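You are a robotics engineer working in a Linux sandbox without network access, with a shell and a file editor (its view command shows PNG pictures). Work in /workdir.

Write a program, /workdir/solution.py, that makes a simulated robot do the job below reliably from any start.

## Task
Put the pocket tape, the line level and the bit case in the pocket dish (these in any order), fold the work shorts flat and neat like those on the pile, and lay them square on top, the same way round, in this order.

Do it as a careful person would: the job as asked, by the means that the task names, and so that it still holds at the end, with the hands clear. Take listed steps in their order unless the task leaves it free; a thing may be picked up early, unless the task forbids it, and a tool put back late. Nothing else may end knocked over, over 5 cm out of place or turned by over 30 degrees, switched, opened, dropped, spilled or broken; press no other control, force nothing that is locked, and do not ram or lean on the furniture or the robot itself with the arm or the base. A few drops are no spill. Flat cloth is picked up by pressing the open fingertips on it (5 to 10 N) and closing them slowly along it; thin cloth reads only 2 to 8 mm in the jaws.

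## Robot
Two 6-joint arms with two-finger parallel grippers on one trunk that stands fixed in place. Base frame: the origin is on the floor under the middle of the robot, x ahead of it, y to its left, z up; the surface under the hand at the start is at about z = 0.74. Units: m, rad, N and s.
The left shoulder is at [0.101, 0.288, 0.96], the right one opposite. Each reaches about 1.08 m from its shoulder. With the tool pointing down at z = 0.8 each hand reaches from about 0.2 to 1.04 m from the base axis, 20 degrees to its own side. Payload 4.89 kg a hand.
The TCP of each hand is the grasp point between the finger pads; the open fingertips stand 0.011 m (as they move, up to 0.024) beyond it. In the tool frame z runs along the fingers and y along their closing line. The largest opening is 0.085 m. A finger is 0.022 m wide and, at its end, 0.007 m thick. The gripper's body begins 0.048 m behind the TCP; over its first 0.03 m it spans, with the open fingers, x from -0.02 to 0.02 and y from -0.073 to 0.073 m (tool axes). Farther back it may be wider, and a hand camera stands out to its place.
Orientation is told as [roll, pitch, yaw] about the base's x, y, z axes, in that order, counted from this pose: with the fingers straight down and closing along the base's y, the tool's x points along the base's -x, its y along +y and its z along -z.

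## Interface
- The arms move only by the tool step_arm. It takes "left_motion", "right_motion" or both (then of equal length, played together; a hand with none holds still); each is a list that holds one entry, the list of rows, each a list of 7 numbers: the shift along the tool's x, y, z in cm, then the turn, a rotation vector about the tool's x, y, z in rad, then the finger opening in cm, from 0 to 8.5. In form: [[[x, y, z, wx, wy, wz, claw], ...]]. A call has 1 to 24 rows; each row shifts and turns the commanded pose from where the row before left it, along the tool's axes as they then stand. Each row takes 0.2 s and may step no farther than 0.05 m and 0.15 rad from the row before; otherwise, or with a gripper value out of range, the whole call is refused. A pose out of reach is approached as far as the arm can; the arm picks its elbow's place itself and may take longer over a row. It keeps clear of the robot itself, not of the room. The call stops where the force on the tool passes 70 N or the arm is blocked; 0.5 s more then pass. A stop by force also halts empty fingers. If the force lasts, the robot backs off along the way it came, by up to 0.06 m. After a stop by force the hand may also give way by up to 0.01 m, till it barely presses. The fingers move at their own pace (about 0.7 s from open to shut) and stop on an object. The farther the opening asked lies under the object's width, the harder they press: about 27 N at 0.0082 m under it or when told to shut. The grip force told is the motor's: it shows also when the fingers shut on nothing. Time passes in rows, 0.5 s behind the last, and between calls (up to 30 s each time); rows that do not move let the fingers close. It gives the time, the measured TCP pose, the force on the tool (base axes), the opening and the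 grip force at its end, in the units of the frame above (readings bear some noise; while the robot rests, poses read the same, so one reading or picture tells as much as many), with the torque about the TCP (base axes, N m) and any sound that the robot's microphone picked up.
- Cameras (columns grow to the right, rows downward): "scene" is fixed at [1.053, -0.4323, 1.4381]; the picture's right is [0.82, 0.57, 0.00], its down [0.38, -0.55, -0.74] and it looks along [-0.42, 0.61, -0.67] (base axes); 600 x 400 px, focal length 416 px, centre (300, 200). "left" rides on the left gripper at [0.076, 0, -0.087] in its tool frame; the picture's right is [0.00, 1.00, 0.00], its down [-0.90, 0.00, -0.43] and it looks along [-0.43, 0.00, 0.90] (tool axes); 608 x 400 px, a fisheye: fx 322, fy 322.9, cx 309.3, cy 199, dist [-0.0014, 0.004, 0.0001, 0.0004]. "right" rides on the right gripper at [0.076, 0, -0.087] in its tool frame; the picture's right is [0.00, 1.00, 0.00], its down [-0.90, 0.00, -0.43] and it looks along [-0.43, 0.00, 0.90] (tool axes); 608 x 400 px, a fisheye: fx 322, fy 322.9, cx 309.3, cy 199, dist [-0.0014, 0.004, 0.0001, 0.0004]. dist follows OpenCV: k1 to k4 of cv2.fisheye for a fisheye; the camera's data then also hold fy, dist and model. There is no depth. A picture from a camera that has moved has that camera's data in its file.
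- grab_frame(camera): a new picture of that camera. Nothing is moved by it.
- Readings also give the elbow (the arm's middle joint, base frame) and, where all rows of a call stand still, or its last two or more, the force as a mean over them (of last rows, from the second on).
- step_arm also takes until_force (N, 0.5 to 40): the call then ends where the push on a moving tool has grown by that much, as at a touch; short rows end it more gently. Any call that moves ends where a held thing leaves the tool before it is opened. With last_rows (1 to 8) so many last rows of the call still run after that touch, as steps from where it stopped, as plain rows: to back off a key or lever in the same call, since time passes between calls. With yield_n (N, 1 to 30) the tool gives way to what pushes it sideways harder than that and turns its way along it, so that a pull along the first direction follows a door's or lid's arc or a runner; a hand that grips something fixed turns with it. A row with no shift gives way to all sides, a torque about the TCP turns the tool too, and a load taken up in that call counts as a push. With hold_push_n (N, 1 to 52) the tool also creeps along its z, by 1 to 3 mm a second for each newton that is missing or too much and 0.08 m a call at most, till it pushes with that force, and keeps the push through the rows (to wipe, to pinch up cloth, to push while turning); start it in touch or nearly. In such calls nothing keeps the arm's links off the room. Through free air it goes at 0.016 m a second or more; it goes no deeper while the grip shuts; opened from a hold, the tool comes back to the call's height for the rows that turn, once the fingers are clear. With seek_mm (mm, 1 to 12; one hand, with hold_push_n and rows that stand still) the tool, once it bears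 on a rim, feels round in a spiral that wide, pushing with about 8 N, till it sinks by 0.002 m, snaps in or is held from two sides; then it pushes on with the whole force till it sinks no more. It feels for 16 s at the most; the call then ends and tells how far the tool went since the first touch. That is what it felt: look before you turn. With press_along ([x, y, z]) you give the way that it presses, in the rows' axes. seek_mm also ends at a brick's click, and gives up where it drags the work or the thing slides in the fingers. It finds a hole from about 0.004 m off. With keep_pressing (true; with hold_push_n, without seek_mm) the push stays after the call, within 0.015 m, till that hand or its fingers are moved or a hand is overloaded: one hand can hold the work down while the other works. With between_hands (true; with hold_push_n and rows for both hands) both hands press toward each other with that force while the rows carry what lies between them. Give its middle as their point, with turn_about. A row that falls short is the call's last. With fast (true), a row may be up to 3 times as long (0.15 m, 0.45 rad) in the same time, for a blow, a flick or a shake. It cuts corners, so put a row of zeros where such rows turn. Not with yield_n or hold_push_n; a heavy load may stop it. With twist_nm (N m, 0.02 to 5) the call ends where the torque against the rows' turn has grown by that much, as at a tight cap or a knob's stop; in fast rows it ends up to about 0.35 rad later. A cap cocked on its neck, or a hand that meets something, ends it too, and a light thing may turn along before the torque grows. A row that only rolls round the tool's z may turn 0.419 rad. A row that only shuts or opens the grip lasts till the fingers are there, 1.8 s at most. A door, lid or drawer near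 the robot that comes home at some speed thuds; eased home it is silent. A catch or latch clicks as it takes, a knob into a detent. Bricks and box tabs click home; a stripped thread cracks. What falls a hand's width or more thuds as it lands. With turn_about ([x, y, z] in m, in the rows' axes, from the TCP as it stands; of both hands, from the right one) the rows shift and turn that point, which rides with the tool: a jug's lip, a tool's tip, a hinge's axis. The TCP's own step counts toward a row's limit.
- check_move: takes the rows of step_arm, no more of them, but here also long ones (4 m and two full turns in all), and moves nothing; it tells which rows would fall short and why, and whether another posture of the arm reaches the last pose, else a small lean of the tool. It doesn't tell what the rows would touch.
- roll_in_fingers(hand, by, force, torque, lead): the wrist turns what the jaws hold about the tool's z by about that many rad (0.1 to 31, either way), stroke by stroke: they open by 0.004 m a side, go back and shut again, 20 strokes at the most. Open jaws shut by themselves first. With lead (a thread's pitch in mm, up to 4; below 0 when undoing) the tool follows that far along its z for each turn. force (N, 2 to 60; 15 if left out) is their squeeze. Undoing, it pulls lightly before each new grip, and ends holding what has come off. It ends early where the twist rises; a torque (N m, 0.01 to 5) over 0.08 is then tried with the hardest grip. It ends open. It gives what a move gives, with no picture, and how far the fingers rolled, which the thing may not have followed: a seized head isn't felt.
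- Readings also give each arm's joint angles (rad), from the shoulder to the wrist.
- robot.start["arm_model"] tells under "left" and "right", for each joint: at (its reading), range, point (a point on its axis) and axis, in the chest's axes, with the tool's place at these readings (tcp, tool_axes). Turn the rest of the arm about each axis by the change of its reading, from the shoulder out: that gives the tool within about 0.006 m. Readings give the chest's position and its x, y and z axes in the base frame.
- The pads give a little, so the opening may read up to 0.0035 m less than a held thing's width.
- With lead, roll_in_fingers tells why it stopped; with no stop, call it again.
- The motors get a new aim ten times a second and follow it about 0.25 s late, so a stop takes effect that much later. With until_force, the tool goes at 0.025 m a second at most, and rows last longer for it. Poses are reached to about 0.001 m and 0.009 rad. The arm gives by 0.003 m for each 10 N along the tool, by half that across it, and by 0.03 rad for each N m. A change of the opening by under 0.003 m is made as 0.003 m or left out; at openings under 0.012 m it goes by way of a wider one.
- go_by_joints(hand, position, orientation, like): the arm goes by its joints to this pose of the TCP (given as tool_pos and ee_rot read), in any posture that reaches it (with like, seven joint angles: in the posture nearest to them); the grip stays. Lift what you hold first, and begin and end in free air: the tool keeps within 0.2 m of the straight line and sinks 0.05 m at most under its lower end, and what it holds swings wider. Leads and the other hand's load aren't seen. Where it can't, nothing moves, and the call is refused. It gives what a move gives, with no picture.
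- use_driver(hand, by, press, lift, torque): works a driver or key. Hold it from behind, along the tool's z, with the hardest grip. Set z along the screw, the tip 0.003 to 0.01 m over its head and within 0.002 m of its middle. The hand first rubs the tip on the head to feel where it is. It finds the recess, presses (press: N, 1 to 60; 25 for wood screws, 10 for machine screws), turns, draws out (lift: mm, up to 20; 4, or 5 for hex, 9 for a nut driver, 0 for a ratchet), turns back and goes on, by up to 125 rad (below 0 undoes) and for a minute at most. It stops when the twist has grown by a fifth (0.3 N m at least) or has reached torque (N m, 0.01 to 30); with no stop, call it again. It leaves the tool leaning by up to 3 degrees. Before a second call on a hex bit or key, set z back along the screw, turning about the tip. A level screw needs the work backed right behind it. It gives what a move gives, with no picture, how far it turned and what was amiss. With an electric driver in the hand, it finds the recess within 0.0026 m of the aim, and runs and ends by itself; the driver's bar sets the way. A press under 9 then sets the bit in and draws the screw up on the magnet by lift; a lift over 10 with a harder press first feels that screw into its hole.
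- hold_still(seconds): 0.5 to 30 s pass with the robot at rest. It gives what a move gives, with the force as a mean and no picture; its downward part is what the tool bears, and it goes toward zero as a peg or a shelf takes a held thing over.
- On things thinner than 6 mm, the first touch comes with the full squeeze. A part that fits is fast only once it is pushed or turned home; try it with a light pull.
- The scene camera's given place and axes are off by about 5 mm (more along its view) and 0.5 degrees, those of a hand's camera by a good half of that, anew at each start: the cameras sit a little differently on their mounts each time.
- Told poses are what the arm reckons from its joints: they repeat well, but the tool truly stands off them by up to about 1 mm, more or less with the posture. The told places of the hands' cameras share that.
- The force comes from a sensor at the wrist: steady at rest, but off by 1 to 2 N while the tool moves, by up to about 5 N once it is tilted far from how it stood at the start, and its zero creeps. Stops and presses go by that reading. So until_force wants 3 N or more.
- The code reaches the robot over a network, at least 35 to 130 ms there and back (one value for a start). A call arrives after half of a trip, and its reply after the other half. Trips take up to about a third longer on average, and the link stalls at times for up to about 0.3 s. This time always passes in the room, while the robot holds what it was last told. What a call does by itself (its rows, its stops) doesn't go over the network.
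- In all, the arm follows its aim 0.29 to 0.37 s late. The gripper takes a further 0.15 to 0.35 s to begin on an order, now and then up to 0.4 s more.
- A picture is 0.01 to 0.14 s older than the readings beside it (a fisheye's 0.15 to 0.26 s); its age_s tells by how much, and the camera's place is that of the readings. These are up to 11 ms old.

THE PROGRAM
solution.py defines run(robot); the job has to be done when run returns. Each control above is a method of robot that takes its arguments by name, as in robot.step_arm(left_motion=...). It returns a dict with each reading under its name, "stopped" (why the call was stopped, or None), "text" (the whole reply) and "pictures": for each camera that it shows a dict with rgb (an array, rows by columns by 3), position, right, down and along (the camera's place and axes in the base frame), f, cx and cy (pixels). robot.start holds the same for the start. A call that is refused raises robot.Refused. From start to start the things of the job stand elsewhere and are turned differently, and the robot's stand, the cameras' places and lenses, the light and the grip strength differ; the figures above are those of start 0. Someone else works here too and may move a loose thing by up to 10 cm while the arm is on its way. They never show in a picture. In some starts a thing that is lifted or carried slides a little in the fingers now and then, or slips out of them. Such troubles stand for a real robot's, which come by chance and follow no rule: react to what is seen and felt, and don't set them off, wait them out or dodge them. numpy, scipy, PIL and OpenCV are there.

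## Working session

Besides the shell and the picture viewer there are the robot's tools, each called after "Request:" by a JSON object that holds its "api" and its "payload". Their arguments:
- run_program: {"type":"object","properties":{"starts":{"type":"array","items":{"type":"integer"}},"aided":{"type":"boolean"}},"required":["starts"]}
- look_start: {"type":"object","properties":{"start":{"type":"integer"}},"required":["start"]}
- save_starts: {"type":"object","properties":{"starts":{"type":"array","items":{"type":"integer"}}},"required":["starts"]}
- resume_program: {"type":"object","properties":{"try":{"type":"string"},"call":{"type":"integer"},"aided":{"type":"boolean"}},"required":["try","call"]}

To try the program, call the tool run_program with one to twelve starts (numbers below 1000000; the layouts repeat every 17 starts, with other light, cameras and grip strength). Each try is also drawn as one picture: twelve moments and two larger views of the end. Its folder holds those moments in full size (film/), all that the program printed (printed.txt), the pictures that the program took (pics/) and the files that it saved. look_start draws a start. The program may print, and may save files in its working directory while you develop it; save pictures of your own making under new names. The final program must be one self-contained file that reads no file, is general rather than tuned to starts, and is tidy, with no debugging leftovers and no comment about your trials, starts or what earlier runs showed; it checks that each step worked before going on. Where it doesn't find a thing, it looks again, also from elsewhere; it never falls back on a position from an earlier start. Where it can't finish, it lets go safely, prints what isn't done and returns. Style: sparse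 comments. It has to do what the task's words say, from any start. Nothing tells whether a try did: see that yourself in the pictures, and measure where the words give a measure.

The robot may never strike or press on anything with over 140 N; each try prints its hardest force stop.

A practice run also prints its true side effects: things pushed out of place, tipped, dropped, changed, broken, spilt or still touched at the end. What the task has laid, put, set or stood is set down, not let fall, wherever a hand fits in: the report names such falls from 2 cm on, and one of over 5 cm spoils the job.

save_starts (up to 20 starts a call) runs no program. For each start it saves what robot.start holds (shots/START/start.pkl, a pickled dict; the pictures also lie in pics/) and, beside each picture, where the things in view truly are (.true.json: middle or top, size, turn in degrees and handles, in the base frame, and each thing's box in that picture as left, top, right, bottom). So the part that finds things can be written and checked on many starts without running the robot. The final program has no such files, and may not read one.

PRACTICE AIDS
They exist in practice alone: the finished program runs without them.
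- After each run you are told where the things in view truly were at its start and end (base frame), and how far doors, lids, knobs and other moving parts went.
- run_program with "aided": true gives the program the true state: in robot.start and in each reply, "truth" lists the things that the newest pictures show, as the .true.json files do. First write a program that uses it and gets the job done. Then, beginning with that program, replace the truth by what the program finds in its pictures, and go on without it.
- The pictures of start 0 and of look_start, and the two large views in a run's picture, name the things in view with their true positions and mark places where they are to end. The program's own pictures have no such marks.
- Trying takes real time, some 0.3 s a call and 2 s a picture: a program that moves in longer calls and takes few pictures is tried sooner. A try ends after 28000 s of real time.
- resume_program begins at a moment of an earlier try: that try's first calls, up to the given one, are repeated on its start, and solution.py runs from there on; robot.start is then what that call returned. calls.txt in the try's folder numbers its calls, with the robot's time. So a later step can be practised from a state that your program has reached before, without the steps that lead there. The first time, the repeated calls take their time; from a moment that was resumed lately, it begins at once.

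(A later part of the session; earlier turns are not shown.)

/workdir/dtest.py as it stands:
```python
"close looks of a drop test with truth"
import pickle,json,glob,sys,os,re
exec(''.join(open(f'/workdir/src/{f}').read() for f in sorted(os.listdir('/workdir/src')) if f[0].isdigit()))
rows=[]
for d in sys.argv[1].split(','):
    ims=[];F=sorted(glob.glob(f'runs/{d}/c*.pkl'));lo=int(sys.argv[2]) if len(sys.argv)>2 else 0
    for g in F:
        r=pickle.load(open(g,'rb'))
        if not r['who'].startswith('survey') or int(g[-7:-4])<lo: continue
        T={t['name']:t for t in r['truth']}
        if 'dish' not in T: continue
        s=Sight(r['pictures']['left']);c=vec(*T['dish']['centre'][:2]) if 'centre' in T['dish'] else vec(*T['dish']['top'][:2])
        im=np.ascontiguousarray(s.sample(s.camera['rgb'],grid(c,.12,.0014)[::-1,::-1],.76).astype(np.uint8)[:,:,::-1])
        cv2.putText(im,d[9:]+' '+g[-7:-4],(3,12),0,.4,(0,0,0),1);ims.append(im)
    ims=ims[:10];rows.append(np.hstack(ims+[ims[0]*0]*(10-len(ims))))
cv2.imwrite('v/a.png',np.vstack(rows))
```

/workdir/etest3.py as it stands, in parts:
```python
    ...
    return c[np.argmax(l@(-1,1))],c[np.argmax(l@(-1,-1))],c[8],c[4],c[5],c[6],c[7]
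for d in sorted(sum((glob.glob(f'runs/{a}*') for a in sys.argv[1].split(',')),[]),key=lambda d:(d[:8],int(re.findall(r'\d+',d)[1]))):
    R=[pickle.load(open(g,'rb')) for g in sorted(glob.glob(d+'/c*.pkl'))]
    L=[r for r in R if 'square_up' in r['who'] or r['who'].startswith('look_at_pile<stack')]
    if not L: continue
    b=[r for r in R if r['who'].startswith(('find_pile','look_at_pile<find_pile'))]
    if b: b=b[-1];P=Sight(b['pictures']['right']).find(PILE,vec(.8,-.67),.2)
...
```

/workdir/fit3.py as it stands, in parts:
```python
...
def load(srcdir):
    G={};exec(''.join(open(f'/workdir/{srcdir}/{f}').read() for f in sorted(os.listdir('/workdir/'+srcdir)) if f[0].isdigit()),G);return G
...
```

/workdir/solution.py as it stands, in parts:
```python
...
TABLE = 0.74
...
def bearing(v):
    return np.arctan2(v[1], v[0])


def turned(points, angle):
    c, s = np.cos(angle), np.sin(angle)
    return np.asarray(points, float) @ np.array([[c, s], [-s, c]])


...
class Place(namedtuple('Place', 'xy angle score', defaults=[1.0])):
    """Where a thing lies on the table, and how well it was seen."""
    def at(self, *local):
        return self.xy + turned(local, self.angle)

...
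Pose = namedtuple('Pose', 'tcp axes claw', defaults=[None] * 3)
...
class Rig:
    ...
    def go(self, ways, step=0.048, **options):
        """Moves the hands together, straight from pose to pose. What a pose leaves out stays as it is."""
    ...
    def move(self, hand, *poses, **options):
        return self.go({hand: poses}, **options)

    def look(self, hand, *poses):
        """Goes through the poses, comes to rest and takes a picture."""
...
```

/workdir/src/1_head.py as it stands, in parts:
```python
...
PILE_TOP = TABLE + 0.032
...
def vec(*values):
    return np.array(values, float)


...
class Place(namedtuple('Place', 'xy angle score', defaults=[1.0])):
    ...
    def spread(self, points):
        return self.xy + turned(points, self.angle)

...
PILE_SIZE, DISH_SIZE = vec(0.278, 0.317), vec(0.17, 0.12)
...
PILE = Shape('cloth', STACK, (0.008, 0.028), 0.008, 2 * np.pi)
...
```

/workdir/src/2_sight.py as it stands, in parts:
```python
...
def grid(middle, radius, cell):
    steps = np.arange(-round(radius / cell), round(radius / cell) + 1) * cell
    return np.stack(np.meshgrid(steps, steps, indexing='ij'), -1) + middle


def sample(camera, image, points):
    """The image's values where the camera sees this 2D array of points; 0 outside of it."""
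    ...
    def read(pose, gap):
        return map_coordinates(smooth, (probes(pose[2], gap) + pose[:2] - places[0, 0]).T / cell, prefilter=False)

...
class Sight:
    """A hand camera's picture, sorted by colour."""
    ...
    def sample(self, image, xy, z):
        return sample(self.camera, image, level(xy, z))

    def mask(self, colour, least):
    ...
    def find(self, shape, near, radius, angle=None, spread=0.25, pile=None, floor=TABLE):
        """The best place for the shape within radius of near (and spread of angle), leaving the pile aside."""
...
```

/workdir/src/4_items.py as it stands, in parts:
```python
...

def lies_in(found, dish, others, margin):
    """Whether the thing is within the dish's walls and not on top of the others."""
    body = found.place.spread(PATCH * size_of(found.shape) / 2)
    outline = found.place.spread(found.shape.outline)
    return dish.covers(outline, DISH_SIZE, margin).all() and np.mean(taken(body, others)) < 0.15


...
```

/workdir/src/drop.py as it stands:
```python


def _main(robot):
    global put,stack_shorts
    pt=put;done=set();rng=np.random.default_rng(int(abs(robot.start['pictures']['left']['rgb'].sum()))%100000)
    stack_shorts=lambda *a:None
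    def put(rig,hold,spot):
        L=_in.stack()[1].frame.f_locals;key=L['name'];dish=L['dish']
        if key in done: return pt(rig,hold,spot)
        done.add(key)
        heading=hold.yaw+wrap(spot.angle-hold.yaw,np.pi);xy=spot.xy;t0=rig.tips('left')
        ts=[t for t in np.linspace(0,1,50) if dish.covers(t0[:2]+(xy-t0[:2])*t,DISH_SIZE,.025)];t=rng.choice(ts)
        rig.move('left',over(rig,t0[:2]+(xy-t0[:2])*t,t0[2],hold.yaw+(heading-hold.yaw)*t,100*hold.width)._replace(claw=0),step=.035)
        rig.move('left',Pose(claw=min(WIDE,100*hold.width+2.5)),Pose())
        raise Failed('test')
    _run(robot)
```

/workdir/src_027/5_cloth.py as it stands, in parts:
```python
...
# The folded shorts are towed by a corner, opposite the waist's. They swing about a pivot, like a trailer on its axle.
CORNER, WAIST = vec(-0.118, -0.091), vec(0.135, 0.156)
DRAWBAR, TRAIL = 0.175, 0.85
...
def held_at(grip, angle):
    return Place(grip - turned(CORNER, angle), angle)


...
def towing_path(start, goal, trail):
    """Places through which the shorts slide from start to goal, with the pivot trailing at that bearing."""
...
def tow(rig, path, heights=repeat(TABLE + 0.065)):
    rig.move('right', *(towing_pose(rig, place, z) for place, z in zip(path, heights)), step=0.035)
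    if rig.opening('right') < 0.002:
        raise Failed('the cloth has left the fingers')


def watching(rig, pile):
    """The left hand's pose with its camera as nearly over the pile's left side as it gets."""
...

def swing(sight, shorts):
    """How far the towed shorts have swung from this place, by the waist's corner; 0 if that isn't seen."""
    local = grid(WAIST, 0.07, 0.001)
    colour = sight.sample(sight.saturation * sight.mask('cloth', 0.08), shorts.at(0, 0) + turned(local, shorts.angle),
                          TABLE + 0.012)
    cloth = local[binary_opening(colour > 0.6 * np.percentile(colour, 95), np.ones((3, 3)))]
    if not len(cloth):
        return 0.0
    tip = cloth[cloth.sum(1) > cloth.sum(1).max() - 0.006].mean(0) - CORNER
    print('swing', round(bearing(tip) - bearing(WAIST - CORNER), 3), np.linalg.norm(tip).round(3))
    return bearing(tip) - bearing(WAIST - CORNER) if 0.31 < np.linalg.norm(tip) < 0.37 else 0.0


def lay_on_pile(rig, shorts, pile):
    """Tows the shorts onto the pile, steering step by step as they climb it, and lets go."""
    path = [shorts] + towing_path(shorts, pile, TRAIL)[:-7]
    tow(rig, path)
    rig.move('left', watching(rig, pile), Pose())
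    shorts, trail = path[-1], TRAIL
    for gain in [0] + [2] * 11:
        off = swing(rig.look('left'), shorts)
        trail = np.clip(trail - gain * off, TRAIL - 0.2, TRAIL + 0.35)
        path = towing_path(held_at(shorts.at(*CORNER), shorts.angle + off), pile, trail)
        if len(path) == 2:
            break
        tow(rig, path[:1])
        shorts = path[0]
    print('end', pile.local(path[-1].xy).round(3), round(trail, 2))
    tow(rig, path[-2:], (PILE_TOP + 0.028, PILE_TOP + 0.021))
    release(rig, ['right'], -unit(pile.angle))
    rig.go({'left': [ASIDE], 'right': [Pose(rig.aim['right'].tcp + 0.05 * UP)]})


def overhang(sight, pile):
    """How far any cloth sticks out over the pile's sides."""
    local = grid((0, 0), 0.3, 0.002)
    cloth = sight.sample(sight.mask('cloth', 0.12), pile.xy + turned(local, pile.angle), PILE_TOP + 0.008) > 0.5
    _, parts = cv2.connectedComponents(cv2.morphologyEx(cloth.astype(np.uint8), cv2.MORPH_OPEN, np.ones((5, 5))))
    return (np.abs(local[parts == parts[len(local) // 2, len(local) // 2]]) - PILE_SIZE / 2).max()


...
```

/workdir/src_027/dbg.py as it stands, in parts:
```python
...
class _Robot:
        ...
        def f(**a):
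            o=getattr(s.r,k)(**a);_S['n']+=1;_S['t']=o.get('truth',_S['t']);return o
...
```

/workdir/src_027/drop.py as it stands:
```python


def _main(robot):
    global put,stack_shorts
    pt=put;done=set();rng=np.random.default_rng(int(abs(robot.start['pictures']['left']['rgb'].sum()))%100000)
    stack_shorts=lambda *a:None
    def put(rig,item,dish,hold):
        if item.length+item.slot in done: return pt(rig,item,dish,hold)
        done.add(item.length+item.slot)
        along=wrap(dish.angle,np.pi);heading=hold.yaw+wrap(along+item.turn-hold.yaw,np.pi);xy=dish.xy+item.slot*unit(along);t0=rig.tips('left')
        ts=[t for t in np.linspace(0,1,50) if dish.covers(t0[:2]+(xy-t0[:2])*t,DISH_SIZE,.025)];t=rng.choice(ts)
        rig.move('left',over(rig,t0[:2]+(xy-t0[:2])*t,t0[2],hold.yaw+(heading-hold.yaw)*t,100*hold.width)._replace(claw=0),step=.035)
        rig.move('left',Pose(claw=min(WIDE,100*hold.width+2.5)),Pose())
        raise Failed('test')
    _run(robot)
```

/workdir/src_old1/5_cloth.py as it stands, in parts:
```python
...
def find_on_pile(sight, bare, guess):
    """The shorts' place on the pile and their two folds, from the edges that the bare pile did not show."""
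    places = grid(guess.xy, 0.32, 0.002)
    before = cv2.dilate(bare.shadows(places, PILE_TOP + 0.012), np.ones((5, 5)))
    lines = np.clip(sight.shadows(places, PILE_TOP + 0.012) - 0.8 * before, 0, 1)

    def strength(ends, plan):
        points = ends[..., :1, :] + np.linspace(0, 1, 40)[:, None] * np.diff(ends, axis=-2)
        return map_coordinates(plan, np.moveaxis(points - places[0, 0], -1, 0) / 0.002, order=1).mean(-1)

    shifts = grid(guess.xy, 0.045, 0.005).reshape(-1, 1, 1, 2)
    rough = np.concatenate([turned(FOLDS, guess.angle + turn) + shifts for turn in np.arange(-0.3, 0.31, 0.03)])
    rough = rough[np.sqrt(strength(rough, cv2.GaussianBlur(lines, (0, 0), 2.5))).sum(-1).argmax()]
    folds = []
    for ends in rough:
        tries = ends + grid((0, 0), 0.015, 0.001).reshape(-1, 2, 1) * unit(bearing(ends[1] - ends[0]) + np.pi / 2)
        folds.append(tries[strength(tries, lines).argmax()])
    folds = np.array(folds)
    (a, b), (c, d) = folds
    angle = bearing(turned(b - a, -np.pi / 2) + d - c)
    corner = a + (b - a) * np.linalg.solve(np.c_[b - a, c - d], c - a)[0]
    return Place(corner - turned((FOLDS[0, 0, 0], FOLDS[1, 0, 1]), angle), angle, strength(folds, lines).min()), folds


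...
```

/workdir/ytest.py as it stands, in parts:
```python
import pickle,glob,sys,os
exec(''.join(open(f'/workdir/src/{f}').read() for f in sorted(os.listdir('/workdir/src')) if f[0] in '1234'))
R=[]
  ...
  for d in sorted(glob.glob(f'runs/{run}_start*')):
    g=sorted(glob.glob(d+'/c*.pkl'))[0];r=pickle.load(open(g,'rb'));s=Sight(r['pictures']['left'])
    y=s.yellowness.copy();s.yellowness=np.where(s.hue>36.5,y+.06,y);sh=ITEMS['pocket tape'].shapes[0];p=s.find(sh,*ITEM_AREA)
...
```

View /workdir/v/a.png

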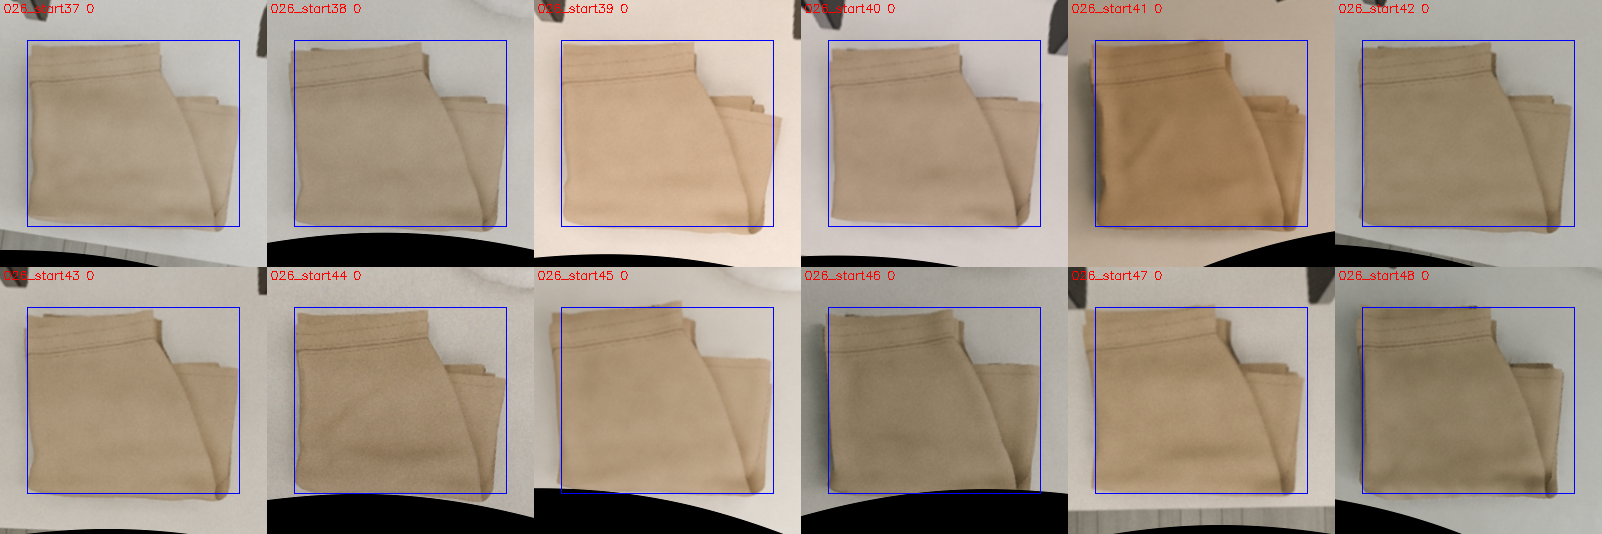

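```bash
cd /workdir && cat > sides.py <<'E'
"extents of the top pack on each side of the pile, against the waist distance"
import pickle,glob,sys,os,re
exec(''.join(open(f'/workdir/src/{f}').read() for f in sorted(os.listdir('/workdir/src')) if f[0].isdigit()))
A=[]
for d in sorted(sum((glob.glob(f'runs/{a}*') for a in sys.argv[1].split(',')),[]),key=lambda d:(d[:8],int(re.findall(r'\d+',d)[1]))):
    R=[pickle.load(open(g,'rb')) for g in sorted(glob.glob(d+'/c*.pkl'))]
    L=[r for r in R if r['who'].startswith('look_at_pile<stack')];b=[r for r in R if r['who'].startswith('look_at_pile<find_pile')]
    if not L or not b: continue
    def ext(s,P,z):
        local=grid((0,0),.3,.001);cloth=s.sample(s.mask('cloth',.12),P.spread(local),z)>.5
        _,parts=cv2.connectedComponents(cv2.morphologyEx(cloth.astype(np.uint8),cv2.MORPH_OPEN,np.ones((9,9))))
        q=local[parts==parts[300,300]];return np.r_[-q.min(0),q.max(0)][[0,2,1,3]]-np.repeat(PILE_SIZE/2,2)
    s0=Sight(b[-1]['pictures']['right']);P=s0.find(PILE,vec(.8,-.67),.2)
    e=ext(Sight(L[-1]['pictures']['right']),P,PILE_TOP+.008)
    r=[float(l.split()[2]) for l in open(d+'/printed.txt') if l.startswith('swing')]
    A.append([np.median(r),P.angle,*e]);print(d[5:],P.xy.round(3),f'{P.angle:5.2f} r {np.median(r):.3f}  near far right left',(e*1e3).round().astype(int),' bare pile',(ext(s0,P,PILE_TOP-.004)*1e3).round().astype(int))
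A=np.array(A);print('mean',A.mean(0).round(4),'\nsd',A.std(0).round(4))
for k,n in enumerate('near far right left'.split()): print(n,np.linalg.lstsq(np.c_[A[:,0]-.337,A[:,1],np.ones(len(A))],A[:,2+k],rcond=None)[0].round(4))
E
python3 sides.py 026
```

```text
026_start37 [ 0.761 -0.667]  0.15 r 0.332  near far right left [ 7 -2  2  2]  bare pile [ -4  -4 -13  -5]
026_start38 [ 0.866 -0.667]  0.03 r 0.342  near far right left [ 7 -1  3 10]  bare pile [ -3  -2 -11  -4]
026_start39 [ 0.805 -0.716]  0.08 r 0.340  near far right left [12 -1 13  4]  bare pile [ -3  -1 -10  -3]
026_start40 [ 0.799 -0.65 ]  0.13 r 0.332  near far right left [ 3 -4  3  2]  bare pile [ -6  -5 -14  -6]
026_start41 [ 0.801 -0.721] -0.30 r 0.337  near far right left [ 9  4 -1 14]  bare pile [-1 -2 -9  3]
026_start42 [ 0.773 -0.627]  0.21 r 0.335  near far right left [11 -1 -5  8]  bare pile [ -3  -2 -11  -2]
026_start43 [ 0.786 -0.679]  0.03 r 0.337  near far right left [12 -3 -2  7]  bare pile [-2 -1 -9 -2]
026_start44 [ 0.861 -0.683]  0.06 r 0.335  near far right left [13 -2  1  2]  bare pile [ -3  -4 -12  -4]
026_start45 [ 0.855 -0.691]  0.17 r 0.352  near far right left [ 5 12 -1 20]  bare pile [-1 -1 -9 -1]
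026_start46 [ 0.85  -0.741] -0.07 r 0.337  near far right left [ 6 -1  1 11]  bare pile [ 0 -1 -7 -2]
026_start47 [ 0.743 -0.696] -0.02 r 0.353  near far right left [ 5  6 -6 20]  bare pile [ -3  -2 -11  -4]
026_start48 [ 0.793 -0.729]  0.31 r 0.344  near far right left [ 10   7 -14  13]  bare pile [ -2  -1 -10  -2]
mean [ 0.3396  0.0653  0.0083  0.0012 -0.0006  0.0091] 
sd [0.0068 0.149  0.0031 0.0047 0.006  0.0065]
near [-0.1263  0.0017  0.0086]
far [ 5.806e-01  8.000e-04 -4.000e-04]
right [-0.2369 -0.0117  0.0008]
left [ 0.8497 -0.0104  0.0075]
```

```bash
cd /workdir && python3 - <<'E'
p='src/5_cloth.py';s=open(p).read()
s=s.replace("CORNER, WAIST = vec(-0.118, -0.091), vec(0.135, 0.156)","CORNER, DIAGONAL = vec(-0.118, -0.091), vec(0.241, 0.235)")
a=s.index("def swing(");b=s.index("    tow(rig, path[-2:]")
s=s[:a]+'''def diagonal(sight, shorts):
    """The way from the towed corner to the waist's, as it is seen, or else as it is expected."""
    local = grid(CORNER + DIAGONAL + 0.01, 0.07, 0.001)
    colour = sight.sample(sight.saturation * sight.mask('cloth', 0.08), shorts.spread(local), TABLE + 0.012)
    cloth = local[binary_opening(colour > 0.6 * np.percentile(colour, 95), np.ones((3, 3)))]
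    if not len(cloth):
        return DIAGONAL
    way = cloth[cloth.sum(1) > cloth.sum(1).max() - 0.006].mean(0) - CORNER
    print('swing', round(bearing(way) - bearing(DIAGONAL), 3), np.linalg.norm(way).round(3))
    return way if 0.31 < np.linalg.norm(way) < 0.37 else DIAGONAL


def centred(pile, span):
    """Where shorts with a diagonal of this length lie evenly on the pile."""
    return Place(pile.at(*vec(0.005, -0.0035) - (span - np.linalg.norm(DIAGONAL)) * vec(0.35, 0.55)), pile.angle)


def lay_on_pile(rig, shorts, pile):
    """Tows the shorts onto the pile, steering step by step as they climb it, and lets go."""
    path = [shorts] + towing_path(shorts, pile, TRAIL)[:-7]
    tow(rig, path)
    rig.move('left', watching(rig, pile), Pose())
    shorts, trail, spans = path[-1], TRAIL, []
    for gain in [0] + [2] * 11:
        way = diagonal(rig.look('left'), shorts)
        swing = bearing(way) - bearing(DIAGONAL)
        spans.append(np.linalg.norm(way))
        trail = np.clip(trail - gain * swing, TRAIL - 0.2, TRAIL + 0.35)
        path = towing_path(held_at(shorts.at(*CORNER), shorts.angle + swing), centred(pile, np.median(spans)), trail)
        if len(path) == 2:
            break
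        tow(rig, path[:1])
        shorts = path[0]
'''+s[b:]
s=s.replace("pile.xy + turned(local, pile.angle), PILE_TOP","pile.spread(local), PILE_TOP")
open(p,'w').write(s)
p='src/4_items.py';s=open(p).read()
print(s[s.index("def lies_in"):])
E
cp src/drop.py src/dropall.py && sed -i '/stack_shorts=lambda/d' src/dropall.py && ./build.sh dbg dropall && python3 -m pyflakes solution.py 2>/dev/null | head
```

```text
def lies_in(found, dish, others, margin):
    """Whether the thing is within the dish's walls and not on top of the others."""
    body = found.place.spread(PATCH * size_of(found.shape) / 2)
    outline = found.place.spread(found.shape.outline)
    return dish.covers(outline, DISH_SIZE, margin).all() and np.mean(taken(body, others)) < 0.15


def fill_dish(rig):
    """Puts the pocket things in the dish, and gives the dish."""
    tries, inside = dict.fromkeys(ITEMS, 0), {}
    while True:
        dish, seen = survey(rig, ITEMS.keys() - inside.keys())
        for name, found in seen.items():
            settled = inside.pop(name, None) or tries[name] >= 4
            if lies_in(found, dish, *(((), 0.006) if settled else (inside.values(), 0.002))):
                inside[name] = found
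        missing = [name for name in ITEMS if name not in inside]
        if not missing:
            return dish
        name = next((name for name in missing if name in seen and tries[name] < 8), None)
        if name is None:
            raise Failed('left over: ' + ', '.join(missing))
        tries[name] += 1
        try:
            hold = pick(rig, seen[name], dish, [found for other, found in seen.items() if other != name])
            put(rig, hold, choose_spot(ITEMS[name].slot, hold, dish, inside.values()))
        except Failed as trouble:
            print(f'Once more with the {name}: {trouble}')
        set_free(rig, 'left')

877 solution.py
```

Request:
{"api": "run_program", "payload": {"starts": [37,38,39,40,41,42,43,44,45,46,47,48], "aided": true}}

```text
start 37: the program ran to its end; ended at 239 s after 121 calls; force stops 0; side effects: none; picture: runs/029_start37/film.png
truly, at the start (base frame, m): pocket tape middle [0.657, 0.228, 0.752], turned 57.0 degrees; dish top [0.887, 0.253, 0.744], turned -76.0 degrees; line level middle [0.899, 0.398, 0.749], turned -8.0 degrees; bit case middle [0.681, 0.333, 0.749], turned -89.0 degrees; work shorts middle [0.858, -0.14, 0.743], its own corners (two of the hem, then the upper outer ends) [[0.62, 0.177, 0.747], [0.62, -0.457, 0.746], [1.1, -0.338, 0.747], [1.099, 0.055, 0.751]], the middle of its top edge [1.1, -0.14, 0.742], 100% lying open
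truly, at the end (base frame, m): pocket tape middle [0.869, 0.261, 0.756], turned -143.0 degrees; dish top [0.887, 0.253, 0.744], turned -76.0 degrees; line level middle [0.926, 0.271, 0.753], turned -67.0 degrees; bit case middle [0.888, 0.217, 0.753], turned -165.0 degrees; work shorts middle [0.747, -0.654, 0.781], its own corners (two of the hem, then the upper outer ends) [[0.853, -0.814, 0.779], [0.82, -0.811, 0.773], [0.907, -0.689, 0.786], [0.908, -0.668, 0.775]], the middle of its top edge [0.876, -0.499, 0.793], 32% lying open; pocket dish middle [0.887, 0.253, 0.755], turned -76.0 degrees; folded shorts middle [0.759, -0.669, 0.764], turned -81.0 degrees; folded shorts middle [0.767, -0.673, 0.748], turned -83.0 degrees
Once more with the line level: test
Once more with the pocket tape: test
Once more with the bit case: test
swing 0.007 0.331
swing 0.001 0.331
swing -0.0 0.331
swing 0.012 0.33
swing -0.004 0.331
swing -0.011 0.333
overhang 0.005
Done.

start 38: the program ran to its end; ended at 229 s after 122 calls; force stops 0; side effects: pocket tape was let fall 4 cm into its place; picture: runs/029_start38/film.png
truly, at the start (base frame, m): pocket tape middle [0.755, 0.159, 0.752], turned -57.0 degrees; dish top [0.953, 0.234, 0.744], turned -118.0 degrees; line level middle [0.739, 0.356, 0.749], turned -77.0 degrees; bit case middle [0.649, 0.212, 0.749], turned -86.0 degrees; work shorts middle [0.858, -0.19, 0.743], its own corners (two of the hem, then the upper outer ends) [[0.62, 0.127, 0.747], [0.62, -0.507, 0.746], [1.1, -0.388, 0.747], [1.099, 0.005, 0.751]], the middle of its top edge [1.1, -0.19, 0.742], 100% lying open; pocket dish middle [0.953, 0.234, 0.755], turned -118.0 degrees
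truly, at the end (base frame, m): pocket tape middle [0.895, 0.244, 0.756], turned -28.0 degrees; dish top [0.952, 0.234, 0.744], turned -118.0 degrees; line level middle [0.953, 0.235, 0.753], turned -118.0 degrees; bit case middle [0.994, 0.214, 0.753], turned -28.0 degrees; work shorts middle [0.847, -0.654, 0.781], its own corners (two of the hem, then the upper outer ends) [[0.919, -0.834, 0.77], [0.903, -0.828, 0.767], [1.004, -0.7, 0.792], [0.999, -0.692, 0.776]], the middle of its top edge [0.992, -0.508, 0.782], 31% lying open; folded shorts middle [0.867, -0.666, 0.764], turned -88.0 degrees; pocket dish middle [0.952, 0.234, 0.755], turned -118.0 degrees; folded shorts middle [0.874, -0.671, 0.748], turned -91.0 degrees
Once more with the line level: test
Once more with the pocket tape: test
Once more with the bit case: stopped in row 1 (left hand): the held thing left the tool; the commanded pose is now the measured one
swing 0.022 0.342
swing -0.008 0.341
swing -0.001 0.34
swing -0.002 0.342
swing 0.001 0.341
swing 0.009 0.342
overhang 0.004
Done.

start 39: the program ran to its end; ended at 269 s after 145 calls; force stops 0; side effects: line level was let fall 4 cm into its place; bit case was let fall 3 cm into its place; picture: runs/029_start39/film.png
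truly, at the start (base frame, m): pocket tape middle [0.646, 0.201, 0.752], turned -77.0 degrees; dish top [0.82, 0.207, 0.744], turned -85.0 degrees; line level middle [0.649, 0.306, 0.749], turned -2.0 degrees; bit case middle [0.763, 0.323, 0.749], turned 147.0 degrees; work shorts middle [0.858, -0.19, 0.743], its own corners (two of the hem, then the upper outer ends) [[0.62, 0.127, 0.747], [0.62, -0.507, 0.746], [1.1, -0.388, 0.747], [1.099, 0.005, 0.751]], the middle of its top edge [1.1, -0.19, 0.742], 100% lying open; pocket dish middle [0.82, 0.207, 0.755], turned -85.0 degrees
truly, at the end (base frame, m): pocket tape middle [0.826, 0.211, 0.766], turned 3.0 degrees; dish top [0.819, 0.213, 0.744], turned -87.0 degrees; line level middle [0.792, 0.229, 0.753], turned -75.0 degrees; bit case middle [0.764, 0.237, 0.764], turned 174.0 degrees; work shorts middle [0.787, -0.699, 0.781], its own corners (two of the hem, then the upper outer ends) [[0.87, -0.877, 0.773], [0.849, -0.874, 0.771], [0.947, -0.738, 0.793], [0.942, -0.733, 0.777]], the middle of its top edge [0.928, -0.548, 0.78], 32% lying open; pocket dish middle [0.819, 0.213, 0.755], turned -87.0 degrees; folded shorts middle [0.807, -0.715, 0.764], turned -85.0 degrees; folded shorts middle [0.814, -0.72, 0.748], turned -88.0 degrees
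Once more with the line level: test
Once more with the pocket tape: test
Once more with the pocket tape: it does not go into the dish
Once more with the bit case: test
Once more with the bit case: the fingers met something
Once more with the bit case: the fingers met something
Once more with the bit case: the fingers met something
swing 0.044 0.336
swing 0.002 0.336
swing -0.0 0.336
swing 0.007 0.339
swing -0.007 0.339
swing 0.006 0.341
overhang 0.005
Done.

start 40: the program ran to its end; ended at 194 s after 97 calls; force stops 0; side effects: bit case was let fall 3 cm into its place; picture: runs/029_start40/film.png
truly, at the start (base frame, m): pocket tape middle [0.858, 0.43, 0.752], turned -127.0 degrees; dish top [0.901, 0.25, 0.744], turned -83.0 degrees; line level middle [0.747, 0.335, 0.749], turned 70.0 degrees; bit case middle [0.624, 0.287, 0.749], turned 172.0 degrees; work shorts middle [0.858, -0.14, 0.743], its own corners (two of the hem, then the upper outer ends) [[0.62, 0.177, 0.747], [0.62, -0.457, 0.746], [1.1, -0.338, 0.747], [1.099, 0.055, 0.751]], the middle of its top edge [1.1, -0.14, 0.742], 100% lying open
truly, at the end (base frame, m): pocket tape middle [0.884, 0.277, 0.756], turned -177.0 degrees; dish top [0.9, 0.25, 0.744], turned -83.0 degrees; line level middle [0.835, 0.249, 0.753], turned 106.0 degrees; bit case middle [0.932, 0.243, 0.753], turned -146.0 degrees; work shorts middle [0.785, -0.633, 0.781], its own corners (two of the hem, then the upper outer ends) [[0.887, -0.795, 0.773], [0.868, -0.796, 0.773], [0.941, -0.673, 0.788], [0.948, -0.646, 0.775]], the middle of its top edge [0.915, -0.485, 0.801], 32% lying open; pocket dish middle [0.9, 0.25, 0.755], turned -83.0 degrees; folded shorts middle [0.798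, -0.65, 0.764], turned -83.0 degrees; folded shorts middle [0.805, -0.655, 0.748], turned -85.0 degrees
Once more with the line level: test
Once more with the pocket tape: test
Once more with the bit case: test
swing -0.027 0.339
swing -0.014 0.337
swing -0.01 0.337
swing 0.0 0.337
swing 0.011 0.339
swing -0.004 0.341
swing -0.006 0.341
overhang 0.007
Done.

start 41: the program ran to its end; ended at 215 s after 115 calls; force stops 0; side effects: line level was let fall 4 cm into its place; bit case was let fall 3 cm into its place; picture: runs/029_start41/film.png
truly, at the start (base frame, m): pocket tape middle [0.685, 0.25, 0.752], turned 74.0 degrees; dish top [0.893, 0.253, 0.744], turned -65.0 degrees; line level middle [0.724, 0.326, 0.749], turned -10.0 degrees; bit case middle [0.62, 0.162, 0.749], turned 69.0 degrees; work shorts middle [0.858, -0.19, 0.743], its own corners (two of the hem, then the upper outer ends) [[0.62, 0.127, 0.746], [0.62, -0.507, 0.746], [1.1, -0.388, 0.747], [1.099, 0.005, 0.75]], the middle of its top edge [1.1, -0.19, 0.742], 100% lying open
truly, at the end (base frame, m): pocket tape middle [0.933, 0.273, 0.756], turned -155.0 degrees; dish top [0.893, 0.253, 0.744], turned -65.0 degrees; line level middle [0.873, 0.265, 0.753], turned -32.0 degrees; bit case middle [0.844, 0.216, 0.766], turned 25.0 degrees; work shorts middle [0.786, -0.699, 0.782], its own corners (two of the hem, then the upper outer ends) [[0.811, -0.881, 0.773], [0.783, -0.872, 0.773], [0.922, -0.798, 0.792], [0.927, -0.783, 0.775]], the middle of its top edge [0.974, -0.612, 0.79], 31% lying open; pocket dish middle [0.893, 0.253, 0.755], turned -65.0 degrees; folded shorts middle [0.8, -0.723, 0.764], turned -107.0 degrees; folded shorts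 middle [0.805, -0.729, 0.748], turned -109.0 degrees
Once more with the line level: test
Once more with the pocket tape: test
Once more with the bit case: test
swing -0.09 0.339
swing -0.044 0.339
swing -0.03 0.338
swing -0.019 0.336
swing 0.007 0.336
swing 0.002 0.337
swing -0.051 0.346
overhang 0.008
Done.

start 42: the program ran to its end; ended at 205 s after 108 calls; force stops 0; side effects: bit case was let fall 3 cm into its place; picture: runs/029_start42/film.png
truly, at the start (base frame, m): pocket tape middle [0.652, 0.387, 0.752], turned 39.0 degrees; dish top [0.959, 0.355, 0.744], turned -72.0 degrees; line level middle [0.772, 0.4, 0.749], turned -32.0 degrees; bit case middle [0.725, 0.302, 0.749], turned -115.0 degrees; work shorts middle [0.858, -0.09, 0.743], its own corners (two of the hem, then the upper outer ends) [[0.62, 0.227, 0.747], [0.62, -0.407, 0.746], [1.1, -0.288, 0.747], [1.099, 0.105, 0.751]], the middle of its top edge [1.1, -0.09, 0.742], 100% lying open; pocket dish middle [0.959, 0.355, 0.755], turned -72.0 degrees
truly, at the end (base frame, m): pocket tape middle [0.985, 0.396, 0.77], turned -28.0 degrees; dish top [0.959, 0.356, 0.744], turned -73.0 degrees; line level middle [0.999, 0.357, 0.752], turned -123.0 degrees; bit case middle [0.958, 0.363, 0.753], turned -151.0 degrees; work shorts middle [0.75, -0.613, 0.781], its own corners (two of the hem, then the upper outer ends) [[0.852, -0.767, 0.78], [0.835, -0.772, 0.773], [0.916, -0.64, 0.793], [0.915, -0.633, 0.777]], the middle of its top edge [0.879, -0.45, 0.786], 31% lying open; folded shorts middle [0.773, -0.627, 0.764], turned -78.0 degrees; pocket dish middle [0.959, 0.356, 0.755], turned -73.0 degrees; folded shorts middle [0.781, -0.63, 0.748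], turned -80.0 degrees
Once more with the line level: test
Once more with the pocket tape: test
Once more with the bit case: test
swing 0.009 0.337
swing -0.005 0.336
swing 0.005 0.336
swing 0.005 0.336
swing -0.004 0.337
swing -0.021 0.34
overhang 0.003
Done.

start 43: the program ran to its end; ended at 135 s after 103 calls; force stops 0; side effects: pocket tape was let fall 3 cm into its place; line level was let fall 5 cm into its place; picture: runs/029_start43/film.png
truly, at the start (base frame, m): pocket tape middle [0.74, 0.167, 0.752], turned 41.0 degrees; dish top [0.956, 0.234, 0.744], turned -89.0 degrees; line level middle [0.738, 0.287, 0.749], turned 111.0 degrees; bit case middle [0.639, 0.171, 0.749], turned -25.0 degrees; work shorts middle [0.858, -0.19, 0.743], its own corners (two of the hem, then the upper outer ends) [[0.62, 0.127, 0.747], [0.62, -0.507, 0.746], [1.1, -0.388, 0.747], [1.099, 0.005, 0.751]], the middle of its top edge [1.1, -0.19, 0.742], 100% lying open
truly, at the end (base frame, m): pocket tape middle [0.947, 0.266, 0.768], turned -140.0 degrees; dish top [0.956, 0.233, 0.744], turned -88.0 degrees; line level middle [0.854, 0.258, 0.749], turned 100.0 degrees; bit case middle [0.915, 0.201, 0.753], turned -5.0 degrees; work shorts middle [0.858, -0.19, 0.743], its own corners (two of the hem, then the upper outer ends) [[0.62, 0.127, 0.747], [0.62, -0.507, 0.746], [1.1, -0.388, 0.747], [1.099, 0.005, 0.751]], the middle of its top edge [1.1, -0.19, 0.742], 100% lying open; pocket dish middle [0.956, 0.233, 0.755], turned -88.0 degrees; folded shorts middle [0.786, -0.675, 0.764], turned -87.0 degrees; folded shorts middle [0.792, -0.68, 0.748], turned -90.0 degrees; lid middle [1.265, 0.32, 0.988], turned -80.0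 degrees
Once more with the line level: test
Once more with the line level: the fingers met something
Once more with the line level: the fingers met something
Once more with the line level: the fingers met something
Once more with the line level: the fingers met something
Once more with the line level: the fingers met something
Once more with the line level: the fingers met something
Once more with the line level: the fingers met something
Once more with the pocket tape: test
Once more with the bit case: test
Not done: the pocket things are not all in the dish and the shorts do not lie folded square on the pile (left over: line level).

start 44: the program ran to its end; ended at 201 s after 104 calls; force stops 0; side effects: line level was let fall 3 cm into its place; picture: runs/029_start44/film.png
truly, at the start (base frame, m): pocket tape middle [0.637, 0.377, 0.752], turned 68.0 degrees; dish top [0.849, 0.261, 0.744], turned -117.0 degrees; line level middle [0.624, 0.256, 0.749], turned 88.0 degrees; bit case middle [0.68, 0.188, 0.749], turned 18.0 degrees; work shorts middle [0.858, -0.19, 0.743], its own corners (two of the hem, then the upper outer ends) [[0.62, 0.127, 0.747], [0.62, -0.507, 0.746], [1.1, -0.388, 0.747], [1.099, 0.005, 0.751]], the middle of its top edge [1.1, -0.19, 0.742], 100% lying open; pocket dish middle [0.849, 0.261, 0.755], turned -117.0 degrees
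truly, at the end (base frame, m): pocket tape middle [0.835, 0.297, 0.756], turned 126.0 degrees; dish top [0.848, 0.26, 0.744], turned -116.0 degrees; line level middle [0.785, 0.271, 0.752], turned 81.0 degrees; bit case middle [0.85, 0.23, 0.753], turned -19.0 degrees; work shorts middle [0.84, -0.668, 0.781], its own corners (two of the hem, then the upper outer ends) [[0.918, -0.839, 0.775], [0.903, -0.839, 0.773], [0.999, -0.717, 0.791], [0.999, -0.707, 0.776]], the middle of its top edge [0.989, -0.522, 0.783], 31% lying open; pocket dish middle [0.848, 0.26, 0.755], turned -116.0 degrees; folded shorts middle [0.859, -0.684, 0.764], turned -86.0 degrees; folded shorts middle [0.866, -0.689, 0.748], turned -89.0 degrees
Once more with the line level: the fingers missed it
Once more with the line level: test
Once more with the pocket tape: test
Once more with the bit case: test
swing -0.007 0.338
swing -0.015 0.337
swing -0.009 0.336
swing 0.002 0.337
swing -0.0 0.337
swing -0.004 0.335
overhang 0.001
Done.

start 45: the program ran to its end; ended at 224 s after 126 calls; force stops 0; side effects: line level was let fall 4 cm into its place; picture: runs/029_start45/film.png
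truly, at the start (base frame, m): pocket tape middle [0.746, 0.377, 0.752], turned -140.0 degrees; dish top [0.941, 0.267, 0.744], turned -99.0 degrees; line level middle [0.775, 0.233, 0.749], turned 49.0 degrees; bit case middle [0.65, 0.294, 0.749], turned -127.0 degrees; work shorts middle [0.858, -0.14, 0.743], its own corners (two of the hem, then the upper outer ends) [[0.62, 0.177, 0.747], [0.62, -0.457, 0.746], [1.1, -0.338, 0.747], [1.099, 0.055, 0.751]], the middle of its top edge [1.1, -0.14, 0.742], 100% lying open; pocket dish middle [0.941, 0.267, 0.755], turned -99.0 degrees
truly, at the end (base frame, m): pocket tape middle [0.888, 0.282, 0.756], turned 165.0 degrees; dish top [0.939, 0.267, 0.744], turned -99.0 degrees; line level middle [0.918, 0.256, 0.753], turned 73.0 degrees; bit case middle [0.979, 0.261, 0.753], turned 171.0 degrees; work shorts middle [0.839, -0.673, 0.781], its own corners (two of the hem, then the upper outer ends) [[0.939, -0.837, 0.778], [0.913, -0.84, 0.772], [0.997, -0.709, 0.775], [1.011, -0.67, 0.775]], the middle of its top edge [0.965, -0.526, 0.806], 33% lying open; pocket dish middle [0.939, 0.267, 0.755], turned -99.0 degrees; folded shorts middle [0.857, -0.689, 0.764], turned -80.0 degrees; folded shorts middle [0.864, -0.693, 0.748], turned -83.0 degrees
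Once more with the line level: test
Once more with the pocket tape: test
Once more with the bit case: test
Once more with the bit case: the fingers missed it
swing -0.027 0.343
swing -0.014 0.343
swing -0.007 0.343
swing -0.003 0.341
swing 0.013 0.344
swing -0.01 0.346
swing -0.001 0.349
overhang 0.017
Not done: the shorts do not lie folded square on the pile (they stick out by 1.7 cm).

start 46: the program ran to its end; ended at 188 s after 95 calls; force stops 0; side effects: pocket tape was let fall 4 cm into its place; line level was let fall 4 cm into its place; picture: runs/029_start46/film.png
truly, at the start (base frame, m): pocket tape middle [0.734, 0.175, 0.752], turned -62.0 degrees; dish top [0.922, 0.257, 0.744], turned -61.0 degrees; line level middle [0.689, 0.315, 0.749], turned -173.0 degrees; bit case middle [0.638, 0.182, 0.749], turned -81.0 degrees; work shorts middle [0.858, -0.19, 0.743], its own corners (two of the hem, then the upper outer ends) [[0.62, 0.127, 0.747], [0.62, -0.507, 0.746], [1.1, -0.388, 0.747], [1.099, 0.005, 0.751]], the middle of its top edge [1.1, -0.19, 0.742], 100% lying open
truly, at the end (base frame, m): pocket tape middle [0.878, 0.234, 0.756], turned 27.0 degrees; dish top [0.922, 0.257, 0.744], turned -61.0 degrees; line level middle [0.914, 0.262, 0.753], turned 124.0 degrees; bit case middle [0.854, 0.273, 0.759], turned -151.0 degrees; work shorts middle [0.831, -0.719, 0.781], its own corners (two of the hem, then the upper outer ends) [[0.891, -0.899, 0.775], [0.868, -0.89, 0.773], [0.987, -0.782, 0.791], [0.983, -0.783, 0.776]], the middle of its top edge [0.995, -0.598, 0.782], 31% lying open; pocket dish middle [0.922, 0.257, 0.755], turned -61.0 degrees; folded shorts middle [0.851, -0.738, 0.764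], turned -94.0 degrees; folded shorts middle [0.857, -0.743, 0.748], turned -96.0 degrees
Once more with the line level: test
Once more with the pocket tape: test
Once more with the bit case: test
swing -0.036 0.336
swing -0.027 0.336
swing -0.019 0.336
swing -0.003 0.335
swing -0.004 0.337
swing -0.008 0.336
overhang 0.005
Done.

start 47: the program ran to its end; ended at 188 s after 95 calls; force stops 0; side effects: pocket tape was let fall 3 cm into its place; line level was let fall 4 cm into its place; bit case was let fall 3 cm into its place; picture: runs/029_start47/film.png
truly, at the start (base frame, m): pocket tape middle [0.655, 0.27, 0.752], turned 96.0 degrees; dish top [0.955, 0.235, 0.744], turned -88.0 degrees; line level middle [0.759, 0.2, 0.749], turned 79.0 degrees; bit case middle [0.645, 0.193, 0.749], turned -97.0 degrees; work shorts middle [0.858, -0.19, 0.743], its own corners (two of the hem, then the upper outer ends) [[0.62, 0.127, 0.747], [0.62, -0.507, 0.746], [1.1, -0.388, 0.747], [1.099, 0.005, 0.751]], the middle of its top edge [1.1, -0.19, 0.742], 100% lying open; pocket dish middle [0.955, 0.235, 0.755], turned -88.0 degrees
truly, at the end (base frame, m): pocket tape middle [0.957, 0.256, 0.769], turned -50.0 degrees; dish top [0.955, 0.235, 0.744], turned -88.0 degrees; line level middle [0.882, 0.219, 0.753], turned 93.0 degrees; bit case middle [0.925, 0.225, 0.753], turned -161.0 degrees; work shorts middle [0.727, -0.673, 0.781], its own corners (two of the hem, then the upper outer ends) [[0.794, -0.847, 0.774], [0.777, -0.842, 0.773], [0.882, -0.738, 0.793], [0.881, -0.727, 0.776]], the middle of its top edge [0.883, -0.543, 0.786], 31% lying open; folded shorts middle [0.746, -0.696, 0.764], turned -91.0 degrees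; pocket dish middle [0.955, 0.235, 0.755], turned -88.0 degrees; folded shorts middle [0.752, -0.701, 0.748], turned -93.0 degrees
Once more with the line level: test
Once more with the pocket tape: test
Once more with the bit case: test
swing 0.029 0.337
swing -0.0 0.338
swing 0.007 0.337
swing 0.0 0.339
swing -0.002 0.338
swing -0.011 0.337
overhang 0.004
Done.

start 48: the program ran to its end; ended at 215 s after 109 calls; force stops 0; side effects: none; picture: runs/029_start48/film.png
truly, at the start (base frame, m): pocket tape middle [0.763, 0.296, 0.752], turned -51.0 degrees; dish top [0.934, 0.203, 0.744], turned -108.0 degrees; line level middle [0.685, 0.175, 0.749], turned 93.0 degrees; bit case middle [0.626, 0.264, 0.749], turned -116.0 degrees; work shorts middle [0.858, -0.19, 0.743], its own corners (two of the hem, then the upper outer ends) [[0.62, 0.127, 0.747], [0.62, -0.507, 0.746], [1.1, -0.388, 0.747], [1.099, 0.005, 0.751]], the middle of its top edge [1.1, -0.19, 0.742], 100% lying open
truly, at the end (base frame, m): pocket tape middle [0.935, 0.237, 0.769], turned -164.0 degrees; dish top [0.935, 0.203, 0.744], turned -108.0 degrees; line level middle [0.944, 0.195, 0.753], turned 58.0 degrees; bit case middle [0.88, 0.204, 0.753], turned 168.0 degrees; work shorts middle [0.774, -0.725, 0.781], its own corners (two of the hem, then the upper outer ends) [[0.878, -0.884, 0.772], [0.867, -0.879, 0.766], [0.944, -0.731, 0.79], [0.942, -0.72, 0.775]], the middle of its top edge [0.887, -0.545, 0.785], 32% lying open; folded shorts middle [0.792, -0.733, 0.764], turned -71.0 degrees; pocket dish middle [0.935, 0.203, 0.755], turned -108.0 degrees; folded shorts middle [0.799, -0.736, 0.748], turned -74.0 degrees
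Once more with the line level: test
Once more with the pocket tape: test
Once more with the bit case: test
swing -0.018 0.344
swing -0.006 0.344
swing -0.002 0.343
swing 0.01 0.343
swing -0.003 0.343
swing -0.026 0.345
overhang 0.013
Done.
```

```bash
cd /workdir; python3 sides.py 029; python3 etest3.py 029 | cut -c1-220; cp v/a.png v/b.png; python3 dtest.py 029_start43,029_start39,029_start45,029_start41,029_start42,029_start47; sed -n '/^15 look/,/^32 /p' runs/029_start43/log.txt
```

```text
029_start37 [ 0.76  -0.667]  0.15 r 0.331  near far right left [-2  6 -4 -3]  bare pile [ -5  -4 -14  -5]
029_start38 [ 0.866 -0.668]  0.03 r 0.342  near far right left [4 1 5 1]  bare pile [ -4  -2 -11  -4]
029_start39 [ 0.805 -0.716]  0.08 r 0.338  near far right left [5 4 5 4]  bare pile [ -2  -2 -10  -2]
029_start40 [ 0.799 -0.65 ]  0.13 r 0.339  near far right left [ -3   8 -11   1]  bare pile [ -5  -5 -14  -6]
029_start41 [ 0.801 -0.721] -0.30 r 0.338  near far right left [  8   4 -12   9]  bare pile [-1 -2 -8 -1]
029_start42 [ 0.773 -0.626]  0.21 r 0.337  near far right left [ 4  4 -7 -1]  bare pile [ -3  -2 -10  -3]
029_start44 [ 0.861 -0.683]  0.06 r 0.337  near far right left [ 2  1 -5 -1]  bare pile [ -4  -4 -12  -4]
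029_start45 [ 0.855 -0.69 ]  0.17 r 0.343  near far right left [12 18  3  4]  bare pile [-1 -1 -8 -1]
029_start46 [ 0.849 -0.739] -0.07 r 0.336  near far right left [ 5  6 -1  1]  bare pile [-1  0 -7 -1]
029_start47 [ 0.744 -0.696] -0.02 r 0.338  near far right left [  5   3 -12   5]  bare pile [ -2  -3 -10  -4]
029_start48 [ 0.793 -0.729]  0.31 r 0.344  near far right left [ 5 13  9 -3]  bare pile [ -2  -1 -10  -3]
mean [ 0.3382  0.0681  0.0041  0.0062 -0.0026  0.0014] 
sd [0.0034 0.1555 0.004  0.0049 0.0067 0.0031]
near [ 0.735  -0.0095  0.0038]
far [0.6252 0.0116 0.0046]
right [ 0.7299  0.0179 -0.0047]
left [ 0.3068 -0.0169  0.0022]
029_start37 0 pile [ 0.76 -0.67] 0.15 oh 0.005 NL(-114,150) NR(-132,-139) neck(141,149) hem(69,-159)(37,-151) waist(142,-44)(146,-23) top 0.808 left -0.004 near -0.064
029_start38 0 pile [ 0.87 -0.67] 0.03 oh 0.004 NL(-121,149) NR(-126,-147) neck(130,154) hem(46,-170)(30,-163) waist(136,-39)(131,-31) top 0.808 left 0.017 near -0.018
029_start39 0 pile [ 0.81 -0.72] 0.08 oh 0.005 NL(-123,151) NR(-137,-134) neck(135,155) hem(49,-168)(28,-163) waist(137,-36)(133,-31) top 0.806 left 0.014 near -0.049
029_start40 0 pile [ 0.8  -0.65] 0.13 oh 0.007 NL(-129,148) NR(-119,-143) neck(136,150) hem(71,-155)(52,-153) waist(139,-40)(149,-14) top 0.804 left 0.006 near 0.033
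029_start41 0 pile [ 0.8  -0.72] -0.30 oh 0.008 NL(-130,141) NR(-132,-140) neck(133,156) hem(56,-149)(27,-149) waist(138,-37)(138,-21) top 0.808 left 0.055 near -0.007
029_start42 0 pile [ 0.77 -0.63] 0.21 oh 0.003 NL(-124,150) NR(-139,-135) neck(139,150) hem(47,-154)(29,-155) waist(136,-43)(136,-36) top 0.81 left 0.001 near -0.055
029_start44 0 pile [ 0.86 -0.68] 0.06 oh 0.001 NL(-124,152) NR(-138,-137) neck(140,152) hem(47,-160)(32,-159) waist(136,-44)(137,-34) top 0.808 left -0.001 near -0.049
029_start45 0 pile [ 0.86 -0.69] 0.17 oh 0.017 NL(-131,150) NR(-141,-130) neck(134,141) hem(55,-161)(29,-159) waist(134,-45)(155,-9) top 0.806 left -0.035 near -0.035
029_start46 0 pile [ 0.85 -0.74] -0.07 oh 0.005 NL(-126,154) NR(-138,-133) neck(134,149) hem(51,-159)(28,-151) waist(139,-35)(135,-37) top 0.807 left -0.019 near -0.042
029_start47 0 pile [ 0.74 -0.7 ] -0.02 oh 0.005 NL(-121,156) NR(-134,-129) neck(134,155) hem(51,-150)(34,-145) waist(137,-40)(136,-29) top 0.806 left -0.002 near -0.046
029_start48 0 pile [ 0.79 -0.73] 0.31 oh 0.013 NL(-118,149) NR(-140,-140) neck(148,148) hem(35,-171)(26,-163) waist(145,-46)(146,-35) top 0.804 left -0.001 near -0.077
15 look left survey<fill_dish<_main
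    find DISH [0.9545 0.2333] 0.028 1.0
    find orange [0.8553 0.2565] -1.373 1.0
    find yellow [0.7433 0.1665] 0.706 0.99
    find yellow [0.7495 0.1663] 0.753 0.63
    find blue [0.6431 0.1701] -0.422 1.0
    find blue [0.6455 0.1746] -0.437 0.79
16 26.2 pick l[0.855, 0.257, 0.836] F0.6 op85.1 
17 look left pick<fill_dish<_main
    find orange [0.8552 0.2584] -1.378 1.0
18 27.4 pick l[0.855, 0.259, 0.791] F0.5 op85.1 
19 29.0 pick l[0.856, 0.259, 0.781] F1.8 op85.1 stopped in row 5 (left hand): the force on the tool changed by as much as was asked; the commanded pose now lies on the row's line, as far along as the tool got
20 29.8 set_free l[0.856, 0.258, 0.781] F2.0 op85.1 
21 30.9 set_free l[0.856, 0.258, 0.836] F0.2 op85.1 
22 33.0 survey l[0.78, 0.3, 1.101] F0.2 op85.1 
23 look left survey<fill_dish<_main
    find DISH [0.9556 0.2329] 0.031 1.0
    find orange [0.8551 0.2564] -1.371 0.98
    find yellow [0.743  0.1661] 0.7 0.99
    find yellow [0.7497 0.1664] 0.764 0.56
    find blue [0.6428 0.1696] -0.429 1.0
    find blue [0.6433 0.1696] -0.411 0.82
24 35.9 pick l[0.855, 0.256, 0.836] F0.3 op85.1 
25 look left pick<fill_dish<_main
    find orange [0.8553 0.2583] -1.375 1.0
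26 37.1 pick l[0.855, 0.258, 0.791] F0.2 op85.1 
27 38.6 pick l[0.856, 0.258, 0.781] F1.7 op85.1 stopped in row 5 (left hand): the force on the tool changed by as much as was asked; the commanded pose now lies on the row's line, as far along as the tool got
28 39.4 set_free l[0.855, 0.258, 0.781] F1.7 op85.1 
29 40.5 set_free l[0.855, 0.259, 0.836] F-0.2 op85.1 
30 42.6 survey l[0.78, 0.301, 1.1] F0.2 op85.1 
31 look left survey<fill_dish<_main
    find DISH [0.956  0.2328] 0.035 1.0
    find orange [0.8551 0.2565] -1.364 1.0
    find yellow [0.7431 0.1662] 0.744 0.99
    find yellow [0.7495 0.1663] 0.754 0.61
    find blue [0.6427 0.1697] -0.418 1.0
    find blue [0.645  0.1743] -0.427 0.79
32 45.5 pick l[0.855, 0.256, 0.836] F0.4 op85.1 
```

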